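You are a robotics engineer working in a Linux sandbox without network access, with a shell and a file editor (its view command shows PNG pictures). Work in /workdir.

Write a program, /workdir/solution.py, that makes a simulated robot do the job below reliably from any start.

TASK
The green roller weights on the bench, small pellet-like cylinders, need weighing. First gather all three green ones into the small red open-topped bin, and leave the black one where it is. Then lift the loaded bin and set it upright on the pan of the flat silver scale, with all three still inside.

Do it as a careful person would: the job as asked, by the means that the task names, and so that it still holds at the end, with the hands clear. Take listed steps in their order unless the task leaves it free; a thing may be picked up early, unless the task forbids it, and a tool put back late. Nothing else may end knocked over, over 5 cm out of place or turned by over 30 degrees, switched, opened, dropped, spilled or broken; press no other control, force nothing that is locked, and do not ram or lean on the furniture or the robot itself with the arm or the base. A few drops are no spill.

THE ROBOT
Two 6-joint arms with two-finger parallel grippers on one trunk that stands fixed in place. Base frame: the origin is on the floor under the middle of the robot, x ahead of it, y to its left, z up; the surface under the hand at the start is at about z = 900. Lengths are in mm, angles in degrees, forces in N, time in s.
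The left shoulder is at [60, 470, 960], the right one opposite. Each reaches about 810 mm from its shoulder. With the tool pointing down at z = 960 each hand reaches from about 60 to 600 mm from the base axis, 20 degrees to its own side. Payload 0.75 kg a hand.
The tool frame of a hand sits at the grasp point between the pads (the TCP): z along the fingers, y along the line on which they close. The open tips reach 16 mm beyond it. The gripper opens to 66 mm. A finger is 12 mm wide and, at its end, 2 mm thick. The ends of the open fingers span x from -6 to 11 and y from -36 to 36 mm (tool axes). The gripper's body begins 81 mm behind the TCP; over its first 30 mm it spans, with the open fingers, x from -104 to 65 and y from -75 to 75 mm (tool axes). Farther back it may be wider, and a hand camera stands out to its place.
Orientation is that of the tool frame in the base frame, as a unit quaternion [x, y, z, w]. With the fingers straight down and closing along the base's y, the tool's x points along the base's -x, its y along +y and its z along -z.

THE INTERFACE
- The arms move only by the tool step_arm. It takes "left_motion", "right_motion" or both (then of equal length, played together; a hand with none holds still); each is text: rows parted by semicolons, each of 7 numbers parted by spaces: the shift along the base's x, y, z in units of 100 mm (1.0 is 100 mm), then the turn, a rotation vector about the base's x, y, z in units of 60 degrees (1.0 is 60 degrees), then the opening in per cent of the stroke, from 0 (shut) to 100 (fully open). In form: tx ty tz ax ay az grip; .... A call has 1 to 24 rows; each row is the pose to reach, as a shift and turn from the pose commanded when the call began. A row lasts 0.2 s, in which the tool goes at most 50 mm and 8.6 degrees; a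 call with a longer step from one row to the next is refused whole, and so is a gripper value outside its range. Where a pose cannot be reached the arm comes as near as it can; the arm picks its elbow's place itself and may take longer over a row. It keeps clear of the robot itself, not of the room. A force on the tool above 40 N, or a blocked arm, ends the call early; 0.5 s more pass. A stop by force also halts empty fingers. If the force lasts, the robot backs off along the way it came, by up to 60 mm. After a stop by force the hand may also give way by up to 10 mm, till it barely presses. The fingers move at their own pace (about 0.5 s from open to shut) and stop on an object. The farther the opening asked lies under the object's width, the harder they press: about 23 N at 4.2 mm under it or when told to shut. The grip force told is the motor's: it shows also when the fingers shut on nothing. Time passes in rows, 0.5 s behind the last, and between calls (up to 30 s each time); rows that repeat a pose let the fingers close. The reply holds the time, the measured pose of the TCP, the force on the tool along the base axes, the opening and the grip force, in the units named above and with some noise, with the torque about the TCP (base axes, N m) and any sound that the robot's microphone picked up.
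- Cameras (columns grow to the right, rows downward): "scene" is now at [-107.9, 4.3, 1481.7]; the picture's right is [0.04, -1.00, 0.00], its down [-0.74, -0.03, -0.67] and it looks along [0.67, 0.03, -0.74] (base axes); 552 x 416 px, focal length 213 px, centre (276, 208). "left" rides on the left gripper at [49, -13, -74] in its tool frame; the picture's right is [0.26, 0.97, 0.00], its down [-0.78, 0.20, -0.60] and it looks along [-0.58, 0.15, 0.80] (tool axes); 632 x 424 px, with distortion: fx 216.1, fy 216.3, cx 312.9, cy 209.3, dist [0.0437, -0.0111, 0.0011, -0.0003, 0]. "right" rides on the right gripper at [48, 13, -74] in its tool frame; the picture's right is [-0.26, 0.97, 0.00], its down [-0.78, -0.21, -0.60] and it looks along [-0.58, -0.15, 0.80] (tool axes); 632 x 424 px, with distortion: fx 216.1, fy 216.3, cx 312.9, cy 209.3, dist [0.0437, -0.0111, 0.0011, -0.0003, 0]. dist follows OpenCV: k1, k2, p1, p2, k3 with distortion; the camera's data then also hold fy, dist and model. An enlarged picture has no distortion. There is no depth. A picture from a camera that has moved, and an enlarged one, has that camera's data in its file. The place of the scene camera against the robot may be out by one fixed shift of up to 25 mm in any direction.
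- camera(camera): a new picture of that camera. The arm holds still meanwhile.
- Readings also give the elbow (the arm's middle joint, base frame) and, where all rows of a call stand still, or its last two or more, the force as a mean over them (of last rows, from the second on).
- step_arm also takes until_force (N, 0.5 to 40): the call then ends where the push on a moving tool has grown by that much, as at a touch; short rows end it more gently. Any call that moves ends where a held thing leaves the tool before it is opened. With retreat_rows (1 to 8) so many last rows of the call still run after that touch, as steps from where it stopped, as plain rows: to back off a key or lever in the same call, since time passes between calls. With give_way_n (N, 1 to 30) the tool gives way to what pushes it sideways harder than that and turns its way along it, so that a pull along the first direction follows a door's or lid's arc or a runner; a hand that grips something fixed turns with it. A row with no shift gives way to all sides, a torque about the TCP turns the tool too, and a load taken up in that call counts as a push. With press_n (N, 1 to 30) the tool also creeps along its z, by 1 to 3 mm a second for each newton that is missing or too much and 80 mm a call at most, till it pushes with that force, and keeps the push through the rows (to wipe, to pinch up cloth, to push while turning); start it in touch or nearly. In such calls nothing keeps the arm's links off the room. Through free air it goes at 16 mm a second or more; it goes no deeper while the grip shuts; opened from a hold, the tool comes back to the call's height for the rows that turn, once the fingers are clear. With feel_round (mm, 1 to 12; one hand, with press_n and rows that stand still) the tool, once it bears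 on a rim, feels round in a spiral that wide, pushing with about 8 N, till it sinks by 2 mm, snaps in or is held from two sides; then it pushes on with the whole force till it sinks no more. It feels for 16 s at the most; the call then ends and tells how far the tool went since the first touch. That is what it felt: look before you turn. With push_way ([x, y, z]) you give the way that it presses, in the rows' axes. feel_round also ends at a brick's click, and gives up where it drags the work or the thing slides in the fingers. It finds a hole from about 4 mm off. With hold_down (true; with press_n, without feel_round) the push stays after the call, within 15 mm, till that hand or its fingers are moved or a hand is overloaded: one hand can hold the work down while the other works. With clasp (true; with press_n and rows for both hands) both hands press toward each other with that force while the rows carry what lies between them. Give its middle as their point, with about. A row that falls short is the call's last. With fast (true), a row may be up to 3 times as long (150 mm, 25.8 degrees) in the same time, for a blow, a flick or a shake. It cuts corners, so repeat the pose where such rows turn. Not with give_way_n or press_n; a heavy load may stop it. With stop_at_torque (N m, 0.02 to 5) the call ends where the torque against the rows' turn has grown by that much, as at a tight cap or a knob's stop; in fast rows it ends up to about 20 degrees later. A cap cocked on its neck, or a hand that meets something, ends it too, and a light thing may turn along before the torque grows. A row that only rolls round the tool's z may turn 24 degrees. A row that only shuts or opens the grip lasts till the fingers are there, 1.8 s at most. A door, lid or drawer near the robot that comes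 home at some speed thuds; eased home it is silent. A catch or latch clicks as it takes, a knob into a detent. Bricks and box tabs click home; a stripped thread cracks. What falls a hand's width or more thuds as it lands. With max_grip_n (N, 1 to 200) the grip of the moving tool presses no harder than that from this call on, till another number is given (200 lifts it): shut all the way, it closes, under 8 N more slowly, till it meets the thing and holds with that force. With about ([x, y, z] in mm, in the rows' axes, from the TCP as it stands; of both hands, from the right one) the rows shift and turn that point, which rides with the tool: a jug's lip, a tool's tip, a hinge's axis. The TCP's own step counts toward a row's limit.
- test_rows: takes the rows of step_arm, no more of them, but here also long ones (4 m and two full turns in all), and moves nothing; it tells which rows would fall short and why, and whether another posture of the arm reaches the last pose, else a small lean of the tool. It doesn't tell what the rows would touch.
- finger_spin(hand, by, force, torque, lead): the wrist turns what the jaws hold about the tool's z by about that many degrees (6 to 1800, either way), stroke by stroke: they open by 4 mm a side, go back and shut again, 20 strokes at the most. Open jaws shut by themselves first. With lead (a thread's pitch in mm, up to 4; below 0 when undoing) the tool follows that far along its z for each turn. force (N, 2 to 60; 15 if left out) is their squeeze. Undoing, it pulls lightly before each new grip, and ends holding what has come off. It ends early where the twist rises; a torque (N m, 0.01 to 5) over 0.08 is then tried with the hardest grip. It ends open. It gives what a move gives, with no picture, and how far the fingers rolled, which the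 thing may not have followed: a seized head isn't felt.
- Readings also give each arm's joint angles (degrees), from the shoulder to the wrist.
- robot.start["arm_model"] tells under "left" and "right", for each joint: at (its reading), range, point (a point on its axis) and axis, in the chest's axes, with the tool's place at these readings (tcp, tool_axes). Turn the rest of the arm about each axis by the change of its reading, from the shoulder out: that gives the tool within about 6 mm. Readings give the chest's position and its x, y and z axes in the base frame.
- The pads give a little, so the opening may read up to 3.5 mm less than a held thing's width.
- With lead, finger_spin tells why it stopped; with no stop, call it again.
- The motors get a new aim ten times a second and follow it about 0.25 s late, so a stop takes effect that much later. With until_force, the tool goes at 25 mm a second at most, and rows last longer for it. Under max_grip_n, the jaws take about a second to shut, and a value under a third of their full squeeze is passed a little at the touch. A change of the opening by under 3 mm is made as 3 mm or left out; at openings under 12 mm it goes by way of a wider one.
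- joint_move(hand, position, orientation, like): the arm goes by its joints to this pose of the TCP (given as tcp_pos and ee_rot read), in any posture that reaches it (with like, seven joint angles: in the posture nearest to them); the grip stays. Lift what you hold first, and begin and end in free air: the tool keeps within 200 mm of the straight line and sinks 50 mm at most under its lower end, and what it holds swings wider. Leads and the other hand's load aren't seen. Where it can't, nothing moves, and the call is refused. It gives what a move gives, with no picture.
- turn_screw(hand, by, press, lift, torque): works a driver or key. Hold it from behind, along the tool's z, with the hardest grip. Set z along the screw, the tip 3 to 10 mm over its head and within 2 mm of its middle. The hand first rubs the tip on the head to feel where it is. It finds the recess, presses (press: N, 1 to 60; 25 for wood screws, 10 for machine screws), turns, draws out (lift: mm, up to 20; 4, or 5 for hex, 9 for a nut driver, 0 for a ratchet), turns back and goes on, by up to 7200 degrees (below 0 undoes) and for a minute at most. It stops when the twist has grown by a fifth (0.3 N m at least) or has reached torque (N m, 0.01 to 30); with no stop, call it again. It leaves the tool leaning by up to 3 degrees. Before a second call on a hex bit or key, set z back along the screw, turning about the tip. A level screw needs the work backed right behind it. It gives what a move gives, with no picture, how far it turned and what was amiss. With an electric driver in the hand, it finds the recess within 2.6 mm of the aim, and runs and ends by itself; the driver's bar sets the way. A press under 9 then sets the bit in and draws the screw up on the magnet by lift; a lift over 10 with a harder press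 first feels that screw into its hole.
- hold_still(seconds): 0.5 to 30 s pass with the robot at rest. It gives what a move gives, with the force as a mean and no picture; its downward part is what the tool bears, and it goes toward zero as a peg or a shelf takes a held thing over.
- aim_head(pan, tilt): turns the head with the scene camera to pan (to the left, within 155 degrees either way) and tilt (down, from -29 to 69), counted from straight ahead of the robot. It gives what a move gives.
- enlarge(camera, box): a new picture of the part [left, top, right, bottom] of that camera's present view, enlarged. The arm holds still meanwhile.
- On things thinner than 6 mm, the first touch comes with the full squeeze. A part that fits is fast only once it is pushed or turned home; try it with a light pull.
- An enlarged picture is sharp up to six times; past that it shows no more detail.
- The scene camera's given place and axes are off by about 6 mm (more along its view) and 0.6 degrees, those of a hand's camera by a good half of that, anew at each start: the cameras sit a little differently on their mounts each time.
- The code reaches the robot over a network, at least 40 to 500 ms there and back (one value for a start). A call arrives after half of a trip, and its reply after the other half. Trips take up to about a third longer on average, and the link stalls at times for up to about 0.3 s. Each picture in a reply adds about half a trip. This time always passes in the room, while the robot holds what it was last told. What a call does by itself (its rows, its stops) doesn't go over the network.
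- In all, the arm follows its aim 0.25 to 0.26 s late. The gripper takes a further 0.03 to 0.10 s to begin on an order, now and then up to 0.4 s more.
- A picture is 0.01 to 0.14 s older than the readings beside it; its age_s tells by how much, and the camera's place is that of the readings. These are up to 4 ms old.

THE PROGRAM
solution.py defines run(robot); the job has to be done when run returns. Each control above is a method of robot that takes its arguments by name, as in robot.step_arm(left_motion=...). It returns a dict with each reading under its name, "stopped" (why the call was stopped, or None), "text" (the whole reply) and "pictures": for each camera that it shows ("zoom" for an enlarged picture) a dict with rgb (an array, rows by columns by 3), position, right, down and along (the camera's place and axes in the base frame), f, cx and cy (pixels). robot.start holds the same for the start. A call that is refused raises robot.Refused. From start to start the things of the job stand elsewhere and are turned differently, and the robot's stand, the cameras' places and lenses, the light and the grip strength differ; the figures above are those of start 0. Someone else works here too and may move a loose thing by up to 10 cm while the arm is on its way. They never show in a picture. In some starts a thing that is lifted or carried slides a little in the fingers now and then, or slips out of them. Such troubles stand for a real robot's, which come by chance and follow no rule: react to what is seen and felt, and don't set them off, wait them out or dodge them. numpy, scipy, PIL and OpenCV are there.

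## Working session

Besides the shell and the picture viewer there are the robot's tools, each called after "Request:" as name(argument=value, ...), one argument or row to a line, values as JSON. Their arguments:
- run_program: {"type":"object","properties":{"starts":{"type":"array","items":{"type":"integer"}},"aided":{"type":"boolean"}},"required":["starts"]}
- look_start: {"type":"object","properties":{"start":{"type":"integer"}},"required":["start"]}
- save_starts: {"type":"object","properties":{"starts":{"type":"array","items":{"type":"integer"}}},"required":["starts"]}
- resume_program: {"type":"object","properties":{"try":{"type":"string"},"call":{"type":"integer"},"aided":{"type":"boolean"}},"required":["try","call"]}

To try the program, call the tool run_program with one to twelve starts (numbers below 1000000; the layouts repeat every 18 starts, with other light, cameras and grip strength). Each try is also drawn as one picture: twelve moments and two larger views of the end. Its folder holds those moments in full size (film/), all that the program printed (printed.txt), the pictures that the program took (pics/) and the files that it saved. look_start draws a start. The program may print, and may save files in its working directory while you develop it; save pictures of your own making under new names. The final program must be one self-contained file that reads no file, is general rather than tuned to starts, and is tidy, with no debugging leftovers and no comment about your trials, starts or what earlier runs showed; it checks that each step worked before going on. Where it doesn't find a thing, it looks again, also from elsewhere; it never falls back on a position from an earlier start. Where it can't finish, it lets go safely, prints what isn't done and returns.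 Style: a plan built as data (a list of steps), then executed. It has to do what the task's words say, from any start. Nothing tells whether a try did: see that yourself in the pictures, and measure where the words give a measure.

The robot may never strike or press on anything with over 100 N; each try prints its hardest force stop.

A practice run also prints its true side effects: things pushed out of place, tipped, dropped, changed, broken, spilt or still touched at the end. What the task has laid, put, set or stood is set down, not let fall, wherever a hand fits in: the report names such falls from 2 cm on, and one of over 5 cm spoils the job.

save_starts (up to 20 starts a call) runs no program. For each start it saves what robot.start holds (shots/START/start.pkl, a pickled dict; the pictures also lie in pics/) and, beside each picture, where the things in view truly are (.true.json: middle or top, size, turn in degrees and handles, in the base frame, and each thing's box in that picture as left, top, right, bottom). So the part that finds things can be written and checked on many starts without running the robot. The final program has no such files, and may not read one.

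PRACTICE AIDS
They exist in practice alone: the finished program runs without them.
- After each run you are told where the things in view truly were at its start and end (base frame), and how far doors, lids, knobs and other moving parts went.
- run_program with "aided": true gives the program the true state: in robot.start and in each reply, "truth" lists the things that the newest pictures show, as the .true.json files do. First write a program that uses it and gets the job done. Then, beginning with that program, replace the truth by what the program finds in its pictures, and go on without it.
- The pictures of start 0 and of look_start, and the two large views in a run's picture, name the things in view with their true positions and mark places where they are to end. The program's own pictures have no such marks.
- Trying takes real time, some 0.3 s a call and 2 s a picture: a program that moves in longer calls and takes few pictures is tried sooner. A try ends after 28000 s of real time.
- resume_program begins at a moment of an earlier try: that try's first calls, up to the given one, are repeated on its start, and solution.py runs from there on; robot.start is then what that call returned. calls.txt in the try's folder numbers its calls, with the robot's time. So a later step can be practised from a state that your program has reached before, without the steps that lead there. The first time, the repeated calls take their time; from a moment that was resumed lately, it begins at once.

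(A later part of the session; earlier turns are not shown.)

```bash
cd /workdir && wc -l src/*.py && cat src/a_head.py src/b_vision.py
```

```text
  145 src/a_head.py
  154 src/b_vision.py
  187 src/c_find.py
  273 src/d_robot.py
  286 src/e_plan.py
  452 src/f_job.py
 1497 total
"""Gather the three green rollers into the red bin, then set the bin on the scale.

The scene camera maps the bench; the hand cameras steer every grip and every setting down.
Lengths are in mm and angles in degrees, in the base frame unless a name says otherwise.
"""
import itertools
from dataclasses import dataclass, field, replace

import cv2
import numpy as np
from scipy import ndimage
from scipy.optimize import least_squares
from scipy.spatial.transform import Rotation

ROLLERS_WANTED = 3
ROLLER_RADIUS, ROLLER_LENGTH, BUSH_RADIUS = 11.5, 18.0, 6.8
BIN_HALF_WIDTH, BIN_HALF_DEPTH, BIN_HEIGHT, BIN_WALL = 50.0, 52.5, 52.0, 3.0
BIN_SIDE = [(52.5, 0), (52.5, 52), (-27.5, 52), (-49.5, 28), (-52.5, 25), (-52.5, 0)]  # (y, z); low front at -y
SCALE_HALF_LENGTH, SCALE_HALF_WIDTH, SCALE_HEIGHT = 110.0, 85.0, 18.0
PAN_OFFSET = 18.0  # from the scale's middle, away from the display that faces the robot
NOMINAL_BENCH = 900.0

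# A finger in the tool frame. Each face is (its place at the tip, its growth per mm behind the tip);
# the inner and outer faces count from half the opening.
STROKE, TIP_Z, FINGER_LENGTH = 66.0, 16.0, 66.0
FINGER_NEAR, FINGER_FAR = (8.9, 0.205), (-0.9, -0.345)
FINGER_INNER, FINGER_OUTER = (-0.4, 0.09), (1.5, 0.44)

UP = np.array([0.0, 0.0, 1.0])


class Setback(Exception):
    """A step did not work; the job goes on from a fresh look at the bench."""


# ---------------------------------------------------------------- geometry

def turn(vector):
    """Rotation matrix of a rotation vector in degrees."""
    return Rotation.from_rotvec(np.asarray(vector, float), degrees=True).as_matrix()


def turn_vector(matrix):
    return Rotation.from_matrix(matrix).as_rotvec(degrees=True)


def yawed(angle):
    return turn([0, 0, angle])


def heading(vector):
    return float(np.degrees(np.arctan2(vector[1], vector[0])))


def wrapped(angle, period=360.0):
    return (angle + period / 2) % period - period / 2


def apart(a, b):
    """Level distance between points."""
    return np.linalg.norm((np.asarray(a) - np.asarray(b))[..., :2], axis=-1)


def grid(xs, ys, z):
    return np.array([(x, y, z) for x in xs for y in ys], float)


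def along_path(corners, spacing):
    """Points along a polyline, at most `spacing` from each other."""
    corners = np.asarray(corners, float)
    legs = [np.linspace(a, b, int(np.linalg.norm(b - a) / spacing) + 1, endpoint=False)
            for a, b in zip(corners, corners[1:])]
    return np.concatenate(legs + [corners[-1:]])


def circle(radius, z, count=24):
    angles = np.linspace(0, 2 * np.pi, count, endpoint=False)
    return np.c_[radius * np.cos(angles), radius * np.sin(angles), np.full(count, z)]


@dataclass(frozen=True, eq=False)
class Pose:
    place: np.ndarray
    axes: np.ndarray = field(default_factory=lambda: np.eye(3))

    def to_base(self, points):
        return np.asarray(points, float) @ self.axes.T + self.place

    def to_own(self, points):
        return (np.asarray(points, float) - self.place) @ self.axes

    def __matmul__(self, other):
        return Pose(self.to_base(other.place), self.axes @ other.axes)

    def inverse(self):
        return Pose(self.to_own(np.zeros(3)), self.axes.T)

    def shifted(self, shift):
        return Pose(self.place + shift, self.axes)

    def nudged(self, change):
        """Shifted by change[:3] and turned on the spot by change[3:]."""
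        return Pose(self.place + change[:3], turn(change[3:]) @ self.axes)

    def backed_off(self, distance):
        return self.shifted(-distance * self.axes[:, 2])

    @property
    def lean(self):
        """Angle between the own z axis and the vertical line."""
        return float(np.degrees(np.arccos(min(1.0, abs(self.axes[2, 2])))))


def tool_axes(yaw, tilt):
    """Fingers down and closing level, their tips swung out by `tilt` toward `yaw`."""
    return yawed(yaw) @ turn([0, 180 - tilt, 0])


# ---------------------------------------------------------------- shapes, as lists of convex parts

def bin_shape():
    left, right = (np.array([(x, y, z) for y, z in BIN_SIDE]) for x in (-BIN_HALF_WIDTH, BIN_HALF_WIDTH))
    sides = [left, right] + [np.array([left[i], left[j], right[j], right[i]]) for i, j in ((0, 1), (0, 5), (4, 5))]
    return [along_path(np.r_[side, side[:1]], 20) for side in sides]


def scale_shape(corner=18.0):
    """The top face, which holds the scale's origin."""
    ring = circle(corner, 0)
    return [ring + np.sign(ring + 1e-9) * [SCALE_HALF_LENGTH - corner, SCALE_HALF_WIDTH - corner, 0]]


def face(line, behind_tip):
    return line[0] + line[1] * behind_tip


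def finger_shape(opening, length):
    return [np.array([(face(x, s), side * (opening / 2 + face(y, s)), TIP_Z - s) for s in (0, length)
                      for x in (FINGER_NEAR, FINGER_FAR) for y in (FINGER_INNER, FINGER_OUTER)])
            for side in (-1, 1)]


BIN = bin_shape()
SCALE = scale_shape()
ROLLER = [np.r_[circle(ROLLER_RADIUS, -ROLLER_LENGTH / 2), circle(ROLLER_RADIUS, ROLLER_LENGTH / 2)]]


# ---------------------------------------------------------------- pictures

class View:
    """An undistorted picture with its camera and with its pixels sorted by colour."""

    def __init__(self, picture, camera):
        self.camera = camera
        self.focal = np.array([picture["f"], picture.get("fy", picture["f"])], float)
        self.centre = np.array([picture["cx"], picture["cy"]], float)
        self.rgb = np.asarray(picture["rgb"], np.float32)[..., :3]
        if picture.get("dist") is not None:
            lens = np.array([[self.focal[0], 0, self.centre[0]], [0, self.focal[1], self.centre[1]], [0, 0, 1]])
            maps = cv2.initUndistortRectifyMap(lens, np.asarray(picture["dist"], float), None, lens,
                                               self.rgb.shape[1::-1], cv2.CV_32FC1)
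            self.rgb = cv2.remap(self.rgb, *maps, cv2.INTER_LINEAR)
        self.size = self.rgb.shape[:2]
        self.hidden = ndimage.binary_dilation(self.rgb.max(axis=2) == 0, iterations=2)
        self._sort_colours()

    def _sort_colours(self):
        """Hues count from the bench top's hue, which takes out the camera's colour cast."""
        smooth = cv2.GaussianBlur(self.rgb, (0, 0), 0.8) + 4
        warm, cool = np.log(smooth[..., 0] / smooth[..., 1]), np.log(smooth[..., 2] / smooth[..., 1])
        top = (abs(warm + 0.27) < 0.2) & (abs(cool - 0.05) < 0.17) & (smooth[..., 1] > 60)
        if top.sum() < 1500:
            neutral = (-0.24, 0.03, 105.0)
        else:
            neutral = [np.median(layer[top]) for layer in (warm, cool, smooth[..., 1])]
        warm, cool = warm - neutral[0], cool - neutral[1]
        self.light = smooth.max(axis=2) / neutral[2]
        self.red = (warm > 0.95) & (self.light > 0.2)
        self.green = (cool < -0.25) & (warm < 0.12) & (self.light > 0.2)
        self.brass = (cool < -0.5) & (warm > 0.2) & (warm < 0.85)
        self.bench = (abs(cool - 0.03) < 0.17) & (warm < 0.15) & (warm > -0.55) & (self.light > 0.25)
        self.silver = (abs(warm - 0.33) < 0.17) & (abs(cool + 0.17) < 0.17) & (self.light > 0.45)

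    def project(self, points):
        own = self.camera.to_own(points)
        return own[..., :2] / np.maximum(own[..., 2:], 1.0) * self.focal + self.centre

    def on_level(self, pixel, z):
        """Where the ray through a pixel comes down to height z; None if it does not."""
        ray = self.camera.axes @ np.r_[(np.asarray(pixel) - self.centre) / self.focal, 1]
        if ray[2] > -0.15 or z >= self.camera.place[2]:
            return None
        return self.camera.place + ray * (z - self.camera.place[2]) / ray[2]

    def in_front(self, points):
        return self.camera.to_own(points)[..., 2] > 8

    def sample(self, mask, pixels):
        """The mask at these pixels, False off the picture."""
        column, row = np.moveaxis(np.rint(pixels).astype(int), -1, 0)
        inside = (row >= 0) & (row < self.size[0]) & (column >= 0) & (column < self.size[1])
        return inside & mask[row * inside, column * inside]

    def shows(self, points):
        return self.in_front(points) & self.sample(~self.hidden, self.project(points))

    def draw(self, shape, pose):
        canvas = np.zeros(self.size, np.uint8)
        for part in shape:
            points = pose.to_base(part)
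            points = points[self.in_front(points)]
            if len(points) > 2:
                cv2.fillConvexPoly(canvas, cv2.convexHull(np.rint(self.project(points) * 8).astype(np.int32)), 1, shift=3)
        return canvas > 0

    def hide(self, shape, pose, margin):
        self.hidden |= grown(self.draw(shape, pose), margin)

    def outline(self, shape, pose):
        """Own-frame points on the shape's silhouette, with their outward normals in the picture."""
        points = np.concatenate(shape)
        points = points[self.in_front(pose.to_base(points))]
        if len(points) < 3:
            return np.zeros((0, 3)), np.zeros((0, 2))
        pixels = self.project(pose.to_base(points))
        hull = cv2.convexHull(pixels.astype(np.float32), returnPoints=False)[:, 0]
        middle = pixels[hull].mean(axis=0)
        found, normals = [np.zeros((0, 3))], [np.zeros((0, 2))]
        for i, j in zip(hull, np.roll(hull, 1)):
            is_edge = any(all(abs(part - points[k]).sum(axis=1).min() < 1e-6 for k in (i, j)) for part in shape)
            run = pixels[j] - pixels[i]
            length = np.linalg.norm(run)
            if is_edge and length > 0.5:
                count = int(min(length / 4, 60)) + 1
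                normal = np.array([-run[1], run[0]]) / length
                found.append(points[i] + np.outer((np.arange(count) + 0.5) / count, points[j] - points[i]))
                normals.append(np.tile(normal * np.sign(normal @ (pixels[i] - middle)), (count, 1)))
        return np.concatenate(found), np.concatenate(normals)

    def edges(self, pixels, normals, inside, outside, span):
        """For each pixel, how far along its normal `inside` gives way to `outside`; NaN where it does not."""
        half = 6
        steps = np.arange(-2 * span - half, 2 * span + half + 1) / 2
        probes = pixels[:, None] + steps[None, :, None] * normals[:, None]
        within, beyond = self.sample(inside, probes), self.sample(outside, probes)
        crossing = within[:, half:-half] & ~within[:, half + 1:1 - half] & beyond[:, 2 * half:]
        index = np.where(crossing, abs(steps[half:-half]), np.inf).argmin(axis=1)
        across = np.take_along_axis(probes, (index[:, None] + np.arange(2 * half + 1))[..., None], axis=1)
        colours = cv2.remap(self.rgb, across.astype(np.float32), None, cv2.INTER_LINEAR)
        contrast = colours[:, 0] - colours[:, -1]
        share = np.einsum("nkc,nc->nk", colours - colours[:, -1:], contrast) / (np.sum(contrast ** 2, axis=1) + 1)[:, None]
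        offsets = steps[index] + (np.clip(share, 0, 1).sum(axis=1) - 0.5) / 2
        return np.where(crossing.any(axis=1), offsets, np.nan)

    def fit(self, shapes, pose, inside, outside, freedom, spans):
        """Pull the shapes' silhouettes onto the colour border. `freedom` is the doubt in the pose's six values."""
        freedom, change = np.asarray(freedom, float), np.zeros(6)
        for span in spans:
            current = pose.nudged(change * freedom)
            points, normals = (np.concatenate(a) for a in zip(*(self.outline(shape, current) for shape in shapes)))
            if len(points) < 6:
                break
            pixels = self.project(current.to_base(points))
            offsets = self.edges(pixels, normals, inside, outside, span)
            good = np.isfinite(offsets)
            if good.sum() < 6:
                break
            points, normals = points[good], normals[good]
            wanted = np.sum(pixels[good] * normals, axis=1) + offsets[good]
            slack = max(0.7, span / 5)

            def misfit(values):
                drawn = self.project(pose.nudged(values * freedom).to_base(points))
                gaps = (np.sum(drawn * normals, axis=1) - wanted) / slack
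                return np.r_[np.sign(gaps) * np.sqrt(np.log1p(gaps ** 2)), values]
            change = least_squares(misfit, change, max_nfev=15).x
        return pose.nudged(change * freedom)


def grown(mask, margin):
    disc = cv2.getStructuringElement(cv2.MORPH_ELLIPSE, (2 * margin + 1, 2 * margin + 1))
    return cv2.dilate(mask.astype(np.uint8), disc) > 0


def blobs(mask, least):
    """Connected parts of a mask with at least so many pixels, the largest first."""
    _, labels, stats, _ = cv2.connectedComponentsWithStats(mask.astype(np.uint8))
    areas = stats[1:, cv2.CC_STAT_AREA]
    return [labels == i + 1 for i in np.argsort(-areas) if areas[i] >= least]


def centroid(mask):
    moments = cv2.moments(mask.astype(np.uint8))
    return np.array([moments["m10"], moments["m01"]]) / max(moments["m00"], 1)


def camera_of(picture):
    axes = Rotation.from_matrix(np.c_[picture["right"], picture["down"], picture["along"]]).as_matrix()
    return Pose(np.array(picture["position"], float), axes)
```

```bash
cd /workdir && cat src/c_find.py
```

```text
# ---------------------------------------------------------------- finding things

def is_over(scale, spot):
    return bool(np.all(abs(scale.to_own(spot)[:2]) < [SCALE_HALF_LENGTH, SCALE_HALF_WIDTH]))


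def bin_match(view, pose, scale):
    """From 0 to 1: how well a bin at this pose, and its image in the polished scale, explain the red."""
    drawn = view.draw(BIN, pose) & ~view.hidden
    image = Pose(pose.place * [1, 1, -1] + 2 * scale.place[2] * UP, pose.axes * [[1], [1], [-1]])
    red = view.red & ~view.hidden & (drawn | ~(view.draw(BIN, image) & view.draw(SCALE, scale)))
    _, labels = cv2.connectedComponents(red.astype(np.uint8))
    touched = np.bincount(labels[drawn & red], minlength=labels.max() + 1) > 0
    hits = np.sum(drawn & red)
    return hits / (np.sum(touched[labels]) + np.sum(drawn & ~red) - np.sum(drawn & (view.green | view.brass)) + 300)


def fit_bin(view, pose, freedom, spans=(24, 12, 6, 3)):
    return view.fit([BIN], pose, view.red & ~view.hidden, (view.bench | view.silver) & ~view.hidden, freedom, spans)


def search_bin(view, level, scale, in_range, height_doubt=2.0):
    """The pose and match of the best bin among the red patches, whatever its place and turn."""
    patches = [(b, view.on_level(centroid(b), level + BIN_HEIGHT / 2)) for b in blobs(view.red & ~view.hidden, 300)]
    patches = [(b, spot) for b, spot in patches if spot is not None and in_range(spot)][:4]
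    rough = []
    for _, spot in patches:
        middle = centroid(np.any([b for b, other in patches if apart(spot, other) < 90], axis=0))
        away = yawed(heading(spot - view.camera.place))[:, 0]
        trials = [(level, 0)] + [(scale.place[2], step) for step in (0, 18, 36, 54) if apart(spot, scale.place) < 130]
        for (floor, step), yaw in itertools.product(trials, range(0, 90, 15)):
            wanted = view.on_level(middle, floor + BIN_HEIGHT / 2)
            if wanted is None:
                continue
            pose = Pose(wanted - UP * BIN_HEIGHT / 2, yawed(yaw))
            for _ in range(3):
                drawn = view.draw(BIN, pose) & ~view.hidden
                got = view.on_level(centroid(drawn), wanted[2]) if drawn.any() else None
                pose = pose if got is None else pose.shifted(wanted - got)
            rough.append(pose.shifted(step * away))
    if not rough:
        return None, 0.0
    best = max(rough, key=lambda pose: bin_match(view, pose, scale)
               - 0.2 * (is_over(scale, pose.place) != (pose.place[2] > level + SCALE_HEIGHT / 2)))
    fits = [fit_bin(view, Pose(best.place, best.axes @ yawed(quarter)), [20, 20, height_doubt, 0.5, 0.5, 10])
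            for quarter in (0, 90, 180, 270)]
    return max(((pose, bin_match(view, pose, scale)) for pose in fits), key=lambda fit: fit[1])


def top_view(view, mask, xs, ys, z):
    """The mask as seen from above on the level z, with x along the rows and y along the columns."""
    points = np.stack(np.meshgrid(xs, ys, [z], indexing="ij"), axis=-1)[:, :, 0]
    return view.sample(mask & ~view.hidden, view.project(points)) & view.in_front(points)


def search_scale(view, level, xs, ys):
    """The pose and match of the best silver slab with bench top round it; its x runs away from the robot."""
    top = level + SCALE_HEIGHT
    silver, bench, red = (top_view(view, mask, xs, ys, top).astype(np.float32) for mask in (view.silver, view.bench, view.red))
    ticks = np.arange(-40, 41) * (xs[1] - xs[0])
    cells = np.stack(np.meshgrid(ticks, ticks, [0], indexing="ij"), axis=-1)[:, :, 0]
    best, pose = -np.inf, None
    for yaw in range(-90, 90, 5):
        beyond = np.max(abs(cells @ yawed(yaw))[..., :2] - [SCALE_HALF_LENGTH, SCALE_HALF_WIDTH], axis=-1)
        slab, border = (beyond < 0).astype(np.float32), ((beyond > 0) & (beyond < 20)).astype(np.float32)
        score = (cv2.filter2D(silver + 0.6 * red - 3 * bench, -1, slab / slab.sum(), borderType=cv2.BORDER_CONSTANT)
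                 + cv2.filter2D(bench - silver, -1, border / border.sum(), borderType=cv2.BORDER_CONSTANT)) / 2
        if score.max() > best:
            i, j = np.unravel_index(score.argmax(), score.shape)
            best, pose = score.max(), Pose(np.array([xs[i], ys[j], top]), yawed(yaw))
    return fit_scale(view, pose), best


def fit_scale(view, pose):
    return view.fit([SCALE], pose, ~view.bench & ~view.red & ~view.hidden, view.bench & ~view.hidden,
                    [8, 8, 0, 0, 0, 4], (10, 5, 3))


def standing(spot):
    """A roller that stands on this spot."""
    return Pose(spot + ROLLER_LENGTH / 2 * UP)


def roller_postures(spot, floor):
    """A roller standing, and lying in various directions, on the floor at this spot."""
    lying = [Pose(np.r_[spot[:2], floor + ROLLER_RADIUS], yawed(yaw) @ turn([0, 90, 0])) for yaw in range(0, 180, 15)]
    return [standing(np.r_[spot[:2], floor])] + lying


def is_lying(roller):
    return roller.lean > 45


def best_roller(view, patch, taken, floor_at):
    """The roller pose that best explains a green patch, and its match."""
    spot = view.on_level(centroid(patch), floor_at(None) + ROLLER_LENGTH / 2)
    floor = floor_at(spot)
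    spot = view.on_level(centroid(patch), floor + ROLLER_LENGTH / 2)
    unknown, core = view.hidden | taken, ~(view.green | view.bench | view.red | view.silver)
    body_votes = np.select([unknown, view.green, view.red, core], [0, 1, -0.3, -0.3], -1).astype(np.float32)
    bush_votes = np.select([unknown, view.brass, view.red, core], [0, 2, -0.3, 1], -1).astype(np.float32)
    postures = roller_postures(spot, floor)
    area = view.draw(ROLLER, postures[0]).sum()
    radius = int(1.8 * ROLLER_RADIUS * view.focal[0] / view.camera.to_own(spot)[2]) + 3
    x, y, width, height = cv2.boundingRect(patch.astype(np.uint8))
    left, top = max(x - 2 * radius, 0), max(y - 2 * radius, 0)
    window = np.s_[top:y + height + 2 * radius, left:x + width + 2 * radius]
    near = grown(patch[window], radius // 2)
    best = (-np.inf, None)
    for pose in postures:
        end = np.sign(pose.to_own(view.camera.place)[2]) * ROLLER_LENGTH / 2
        stencil = np.zeros((2 * radius + 1, 2 * radius + 1), np.uint8)
        for value, part in ((1, ROLLER[0]), (2, circle(BUSH_RADIUS, end))):
            pixels = view.project(pose.to_base(part)) - view.project(pose.place) + radius
            cv2.fillConvexPoly(stencil, cv2.convexHull(np.rint(pixels * 8).astype(np.int32)), value, shift=3)
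        score = sum(cv2.filter2D(votes[window], -1, (stencil == value).astype(np.float32), borderType=cv2.BORDER_CONSTANT)
                    for value, votes in ((1, body_votes), (2, bush_votes))) / max(area, np.count_nonzero(stencil))
        score = np.where(near, score - 0.08 * is_lying(pose), -np.inf)
        row, column = np.unravel_index(score.argmax(), score.shape)
        place = view.on_level((column + left, row + top), pose.place[2])
        if score.max() > best[0] and place is not None:
            best = (score.max(), Pose(place, pose.axes))
    return best[1], best[0]


def find_green_rollers(view, floor_at, in_range):
    """(pose, match) of each green roller. `floor_at` tells the height of what bears a thing at a spot."""
    found, taken = [], np.zeros(view.size, bool)
    for patch in blobs(ndimage.binary_opening(view.green & ~view.hidden), 20):
        spot = view.on_level(centroid(patch), floor_at(None) + SCALE_HEIGHT + ROLLER_LENGTH / 2)
        if spot is None or not in_range(spot):
            continue
        area = np.pi * (ROLLER_RADIUS * view.focal[0] / view.camera.to_own(spot)[2]) ** 2
        round_it = grown(patch, 6) & ~grown(patch, 3) & ~view.hidden
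        plain = view.bench | view.red | view.silver | view.green | view.brass | (view.light < 0.4)
        if patch.sum() > 6 * area or np.sum(round_it & plain) < 0.6 * round_it.sum():
            continue
        for _ in range(ROLLERS_WANTED):
            rest = blobs(ndimage.binary_opening(patch & ~taken), 0.1 * area)
            if not rest:
                break
            pose, match = best_roller(view, rest[0], taken, floor_at)
            if match < 0.15 or any(np.linalg.norm(pose.place - other.place) < 15 for other, _ in found):
                break
            found.append((pose, match))
            taken |= grown(view.draw(ROLLER, pose), 2)
    return found


def find_other_rollers(view, level, in_range):
    """Poses of rollers that are not green, known by their brass bush in a dark body."""
    found = []
    for bush in blobs(ndimage.binary_closing(view.brass & ~view.hidden, iterations=2), 12):
        x, y, width, height = cv2.boundingRect(bush.astype(np.uint8))
        top = view.on_level((x + (width - 1) / 2, y + (height - 1) / 2), level + ROLLER_LENGTH)
        if top is None or not in_range(top):
            continue
        size = max(width, height) * view.camera.to_own(top)[2] / view.focal[0]
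        body = view.project(top + circle(9.5, 0))
        dark = view.sample((view.light < 0.85) & ~view.green & ~view.red & ~view.hidden, body)
        round_it = view.sample(view.bench | view.hidden, view.project(top + circle(30, -9)))
        if 8 < size < 22 and dark.mean() > 0.7 and round_it.mean() > 0.4:
            found.append(Pose(top - UP * ROLLER_LENGTH / 2))
    return found


def fit_roller(view, pose, freedom):
    """Refine a roller's place by its silhouette, whose size tells the distance."""
    body = ndimage.binary_fill_holes(view.green | view.brass) & ~view.hidden
    spin = 10 if is_lying(pose) else 0
    return view.fit([ROLLER], pose, body, (view.bench | view.silver) & ~view.hidden, [*freedom, 0, 0, spin], (8, 4, 2))


def fit_fingertips(view, tool, opening):
    """The tool's pose as the picture shows it, or None if the fingertips do not stand out."""
    tips = [[part] for part in finger_shape(opening, 30)]
    dark = (view.light < 0.55) & ~view.red
    pose = view.fit(tips, tool, dark, ~dark, [4, 4, 4, 0, 0, 0], (26, 14, 7, 3))
    for tip in tips:
        points, normals = view.outline(tip, pose)
        real = points[:, 2] > TIP_Z - 29.9
        offsets = view.edges(view.project(pose.to_base(points[real])), normals[real], dark, ~dark, 3)
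        if np.mean(abs(offsets) < 1.2) < 0.6:
            return None
    return pose
```

```bash
cd /workdir && cat src/d_robot.py
```

```text
# ---------------------------------------------------------------- the robot

BODY_BLOCKS = [(-24, 24, 78, -74), (16, 68, 30, -66), (-106, -10, 26, -80)]  # tool frame: x from, x to, half y, front z
ROW_SHIFT, ROW_TURN, ROW_LEAD, ROWS_PER_CALL = 30.0, 6.0, 1.2, 24
SHOULDER_PLAY, ELBOW_PLAY = 0.0042, 0.6  # degrees by which a rising joint lags; the shoulder's per mm of reach
TRAVEL_HEIGHT = 105.0  # of the grasp point over the bench
MOST_TWIST = 115.0  # of the hand against the way its arm points


class Link:
    """The robot's controls, with the latest readings at hand."""

    def __init__(self, robot):
        self.robot, self.readings = robot, dict(robot.start)

    def call(self, control, **arguments):
        try:
            reply = getattr(self.robot, control)(**arguments)
        except self.robot.Refused as refusal:
            raise Setback(f"{control} was refused: {refusal}") from refusal
        self.readings.update(reply)
        return reply


class Linkage:
    """An arm's kinematics: waist, shoulder and elbow (both rising as they grow) and a wrist of three joints."""

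    def __init__(self, model, chest):
        shoulder, elbow, wrist = (np.array(model["point"][i], float) for i in (1, 3, 5))
        self.shoulder = shoulder + chest
        self.upper, self.fore, self.hand = np.linalg.norm([elbow - shoulder, wrist - elbow, model["tcp"] - wrist], axis=1)

    def to_wrist(self, places, axes):
        return places - self.hand * axes[..., 2] - self.shoulder

    def pose_at(self, joints):
        upper = yawed(joints[0]) @ turn([0, -joints[1], 0])
        fore = upper @ turn([0, -joints[2], 0])
        axes = fore @ Rotation.from_euler("XYX", joints[3:], degrees=True).as_matrix() @ turn([0, 90, 0])
        return Pose(self.shoulder + self.upper * upper[:, 0] + self.fore * fore[:, 0] + self.hand * axes[:, 2], axes)

    def joints_at(self, pose):
        way = self.to_wrist(pose.place, pose.axes)
        stretch = min(np.linalg.norm(way), self.upper + self.fore - 2)
        at_shoulder, at_wrist = (np.degrees(np.arccos((a * a + stretch ** 2 - b * b) / (2 * a * stretch)))
                                 for a, b in ((self.upper, self.fore), (self.fore, self.upper)))
        slope = heading([np.hypot(*way[:2]), way[2]])
        fore = yawed(heading(way)) @ turn([0, at_wrist - slope, 0])
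        wrist = Rotation.from_matrix(fore.T @ pose.axes @ turn([0, -90, 0])).as_euler("XYX", degrees=True)
        return np.r_[heading(way), slope + at_shoulder, -at_shoulder - at_wrist, wrist]


class Arm:
    """One arm. Its joints' true zeros and its camera's true seat are learnt from pictures."""

    def __init__(self, link, side):
        self.link, self.side = link, side
        start = link.robot.start
        self.linkage = Linkage(start["arm_model"][side], start["chest position"])
        self.shoulder = self.linkage.shoulder
        self.reach = self.linkage.upper + self.linkage.fore - 14
        self.read = self._read_pose()
        self.given_seat = self.read.inverse() @ camera_of(start["pictures"][side])
        self.seat, self.seat_known = self.given_seat, False
        self.offsets = np.zeros(6)  # true joint angles less the read ones
        self.lead = np.zeros(6)  # how far the joints' aims run ahead to overcome friction
        self.play = SHOULDER_PLAY
        self.opening = STROKE
        self.load = None
        self.parked = False

    def _read_pose(self):
        readings = self.link.readings
        return Pose(np.array(readings[f"{self.side}_tcp_pos"], float),
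                    Rotation.from_quat(readings[f"{self.side}_ee_rot"]).as_matrix())

    @property
    def width(self):
        return float(self.link.readings[f"{self.side}_grip_width"])

    @property
    def has_roller(self):
        return 12 < self.width < 27

    @property
    def joints(self):
        return self.linkage.joints_at(self.read)

    @property
    def pose(self):
        return self.linkage.pose_at(self.joints + self.offsets)

    def bearing(self, place):
        return heading(place - self.shoulder)

    def strain(self, places, axes):
        """How awkward these tool poses are, by stretch and twist; infinite out of reach."""
        way = self.linkage.to_wrist(places, axes)
        stretch = np.linalg.norm(way, axis=-1)
        twist = abs(wrapped(np.degrees(np.arctan2(-axes[..., 0, 1], axes[..., 1, 1]) - np.arctan2(way[..., 1], way[..., 0]))))
        cost = 0.06 * np.maximum(stretch - self.reach + 30, 0) + 0.015 * twist
        return np.where((stretch <= self.reach) & (twist <= MOST_TWIST), cost, np.inf)

    def within_reach(self, pose):
        """The pose, with the fingers swung outward as far as it takes to reach it."""
        sideways = yawed(self.bearing(pose.place))[:, 1]
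        for swing in range(0, 40, 2):
            axes = turn(-swing * sideways) @ pose.axes
            if np.linalg.norm(self.linkage.to_wrist(pose.place, axes)) <= self.reach + 4:
                break
        return Pose(pose.place, axes)

    def _send(self, aims, base):
        grip = 100 * self.opening / STROKE
        rows = [[*(aim.place - base.place) / 100, *turn_vector(aim.axes @ base.axes.T) / 60, grip] for aim in aims]
        text = ";".join(" ".join(f"{value:.4f}" for value in row) for row in rows)
        reply = self.link.call("step_arm", **{f"{self.side}_motion": text})
        self.read = self._read_pose()
        if reply.get("stopped"):
            raise Setback(f"the {self.side} arm was stopped: {reply['stopped']}")

    def _angles(self, pose):
        """Yaw, bank and pitch, wrapped so that going between two poses never winds the wrist through its stop."""
        yaw, bank, pitch = Rotation.from_matrix(pose.axes).as_euler("ZXY", degrees=True)
        bearing = self.bearing(pose.place)
        return np.array([bearing + wrapped(yaw - bearing), bank, pitch % 360])

    def _path(self, goal, pace):
        """Poses from here to the goal, a row apart, easing in and out and resting at the end."""
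        start = self.pose
        first, last = self._angles(start), self._angles(goal)
        count = int(1.5 * max(np.linalg.norm(goal.place - start.place) / pace, abs(last - first).sum() / ROW_TURN)) + 2
        shares = np.minimum(np.arange(count + 2) / count, 1)
        return [Pose(start.place + share * (goal.place - start.place),
                     Rotation.from_euler("ZXY", first + share * (last - first), degrees=True).as_matrix())
                for share in shares ** 2 * (3 - 2 * shares)]

    def _leads(self, path, joints):
        """The lead for each row: friction keeps a rising shoulder or elbow behind its aim, a sinking one hardly."""
        leads, wanted = [self.lead], self.lead.copy()
        for row, pose in enumerate(path[1:]):
            for joint, play in ((1, self.play * apart(pose.place, self.shoulder)), (2, ELBOW_PLAY)):
                coming = joints[row:, joint] - joints[row, joint]
                coming = coming[abs(coming) > 0.15]
                if len(coming):
                    wanted[joint] = play * (coming[0] > 0)
            leads.append(leads[-1] + np.clip(wanted - leads[-1], -ROW_LEAD, ROW_LEAD))
        return np.array(leads)

    def move(self, goal, pace=ROW_SHIFT):
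        """Go in a straight line from where the hand is to the goal."""
        path = self._path(goal, pace)
        joints = np.array([self.linkage.joints_at(pose) for pose in path])
        leads = self._leads(path, joints)
        aims = [self.linkage.pose_at(row) for row in joints - self.offsets + leads]
        self.parked = False
        for begin in range(0, len(aims) - 1, ROWS_PER_CALL):
            self.lead = leads[:begin + ROWS_PER_CALL + 1][-1]
            self._send(aims[begin + 1:begin + ROWS_PER_CALL + 1], aims[begin])
        if self.lead[1] > 0 and joints[-1, 1] > joints[:, 1].min() + 1.5:
            radius = apart(goal.place, self.shoulder)
            lag = self.lead[1] + np.degrees((goal.place[2] - self.pose.place[2]) / radius)
            self.play = np.clip(lag / radius, 0.4 * SHOULDER_PLAY, 1.8 * SHOULDER_PLAY)
            self.lead[1] = self.play * radius
        trace("    move", self.side[0], goal.place, self.pose.place - goal.place, turn_vector(self.pose.axes @ goal.axes.T), self.lead[1:3], self.play * 500)

    def rise_by(self, height, pace=20.0):
        """Go straight up, the one way that is always free."""
        goal = self.pose.shifted(height * UP)
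        for _ in range(3):
            self.move(goal, pace)
            if self.pose.place[2] > goal.place[2] - 7:
                return

    def sink_to(self, goal, tolerance=2.0):
        """Go down to the goal, making up for what the joints lag; returns how far above it the hand stays."""
        for attempt in range(4):
            before = self.pose.place[2]
            self.move(Pose(np.r_[goal.place[:2], min(goal.place[2], before)], goal.axes), 10.0)
            above = self.pose.place[2] - goal.place[2]
            landed = attempt > 0 and above > tolerance and before - self.pose.place[2] < 0.3 * above
            if landed or max(above, apart(self.pose.place, goal.place)) < tolerance:
                break
        return above

    def travel(self, goal):
        self.move(self.within_reach(goal))
        if np.linalg.norm(self.pose.place - goal.place) > 40:
            raise Setback(f"the {self.side} hand did not get where it was sent")

    def set_fingers(self, opening):
        self.opening = opening
        self._send([self.read] * 2, self.read)

    def park(self, level):
        """Wait high up in front of the own shoulder, out of the scene camera's view of the work."""
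        if not self.parked:
            self.opening = STROKE
            place = np.array([self.shoulder[0] + 220, 0.8 * self.shoulder[1], level + 240])
            self.travel(Pose(place, tool_axes(self.bearing(place), 0)))
            self.parked = True

    def look(self):
        """A picture of the hand's camera, with the fingers and a held roller masked out."""
        picture = self.link.call("camera", camera=self.side)["pictures"][self.side]
        self.read = camera_of(picture) @ self.given_seat.inverse()
        view = View(picture, self.pose @ self.seat)
        if not self.seat_known and self.width > 40:
            shown = fit_fingertips(view, self.pose, self.width)
            if shown is not None:
                self.seat, self.seat_known = shown.inverse() @ view.camera, True
                view.camera = self.pose @ self.seat
        view.hide(finger_shape(self.width, 80), self.pose, 4 if self.seat_known else 16)
        if self.load is not None and self.load.shape is ROLLER:
            view.hide(ROLLER, self.pose @ self.load.hold, 10)
        return view

    def shape(self):
        """Generous convex parts round the forearm and the hand, in the tool frame."""
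        corners = np.array(list(itertools.product((-1, 1), repeat=3)), float)
        elbow, wrist = self.pose.to_own(self.link.readings[f"{self.side}_elbow"]), -self.linkage.hand * UP
        blocks = [np.array(list(itertools.product((x0, x1), (-half, half), (z, z - 60))), float)
                  for x0, x1, half, z in BODY_BLOCKS]
        links = [np.r_[a + 40 * corners, wrist + 40 * corners] for a in (elbow, -110 * UP)]
        return finger_shape(self.width, 90) + blocks + links


def levelled(pose, z=None):
    return Pose(np.r_[pose.place[:2], pose.place[2] if z is None else z], yawed(heading(pose.axes[:, 0])))


def calibrate(arms, sightings, level):
    """Learn the joints' true zeros from (arm, read joints, pose in the tool frame) of one level thing; returns its pose."""
    last = sightings[-1][0].pose @ sightings[-1][2]

    def unpack(values):
        offsets = dict(zip(arms, values[4:].reshape(-1, 6) * [1.2, 0.8, 1.2, 3, 2.5, 3]))
        return offsets, levelled(last, level).nudged(np.r_[values[:3] * [50, 50, 3], 0, 0, 20 * values[3]])

    def misfit(values):
        offsets, thing = unpack(values)
        seen = [arm.linkage.pose_at(joints + offsets[arm]) @ own for arm, joints, own in sightings]
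        gaps = np.ravel([np.r_[(s.place - thing.place) / 1.5, turn_vector(s.axes @ thing.axes.T)] for s in seen])
        return np.r_[np.sign(gaps) * np.sqrt(4 * np.log1p(gaps ** 2 / 4)), values]
    offsets, thing = unpack(least_squares(misfit, np.zeros(4 + 6 * len(arms)), max_nfev=30).x)
    for arm in arms:
        arm.offsets = offsets[arm]
    return thing


class Head:
    """The scene camera. `shift` is what it takes to bring its pictures into line with the hands."""

    def __init__(self, link):
        self.link, self.shift, self.pan, self.wide = link, np.zeros(3), None, None

    def aim(self, pan):
        if pan != self.pan:
            self.link.call("aim_head", pan=pan, tilt=45)
            picture = self.link.call("camera", camera="scene")["pictures"]["scene"]
            self.pan, self.wide = pan, View(picture, camera_of(picture))

    def zoom(self, spot, half_width):
        """An enlarged picture that reaches this far to each side of a spot."""
        height, width = self.wide.size
        spot = spot - self.shift
        half = min(half_width * self.wide.focal[0] / self.wide.camera.to_own(spot)[2], width / 2) * np.array([1, height / width])
        middle = np.clip(self.wide.project(spot), half, [width, height] - half)
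        box = [int(round(value)) for value in (*(middle - half), *(middle + half))]
        picture = self.link.call("enlarge", camera="scene", box=box)["pictures"]["zoom"]
        return View(picture, camera_of(picture).shifted(self.shift))
```

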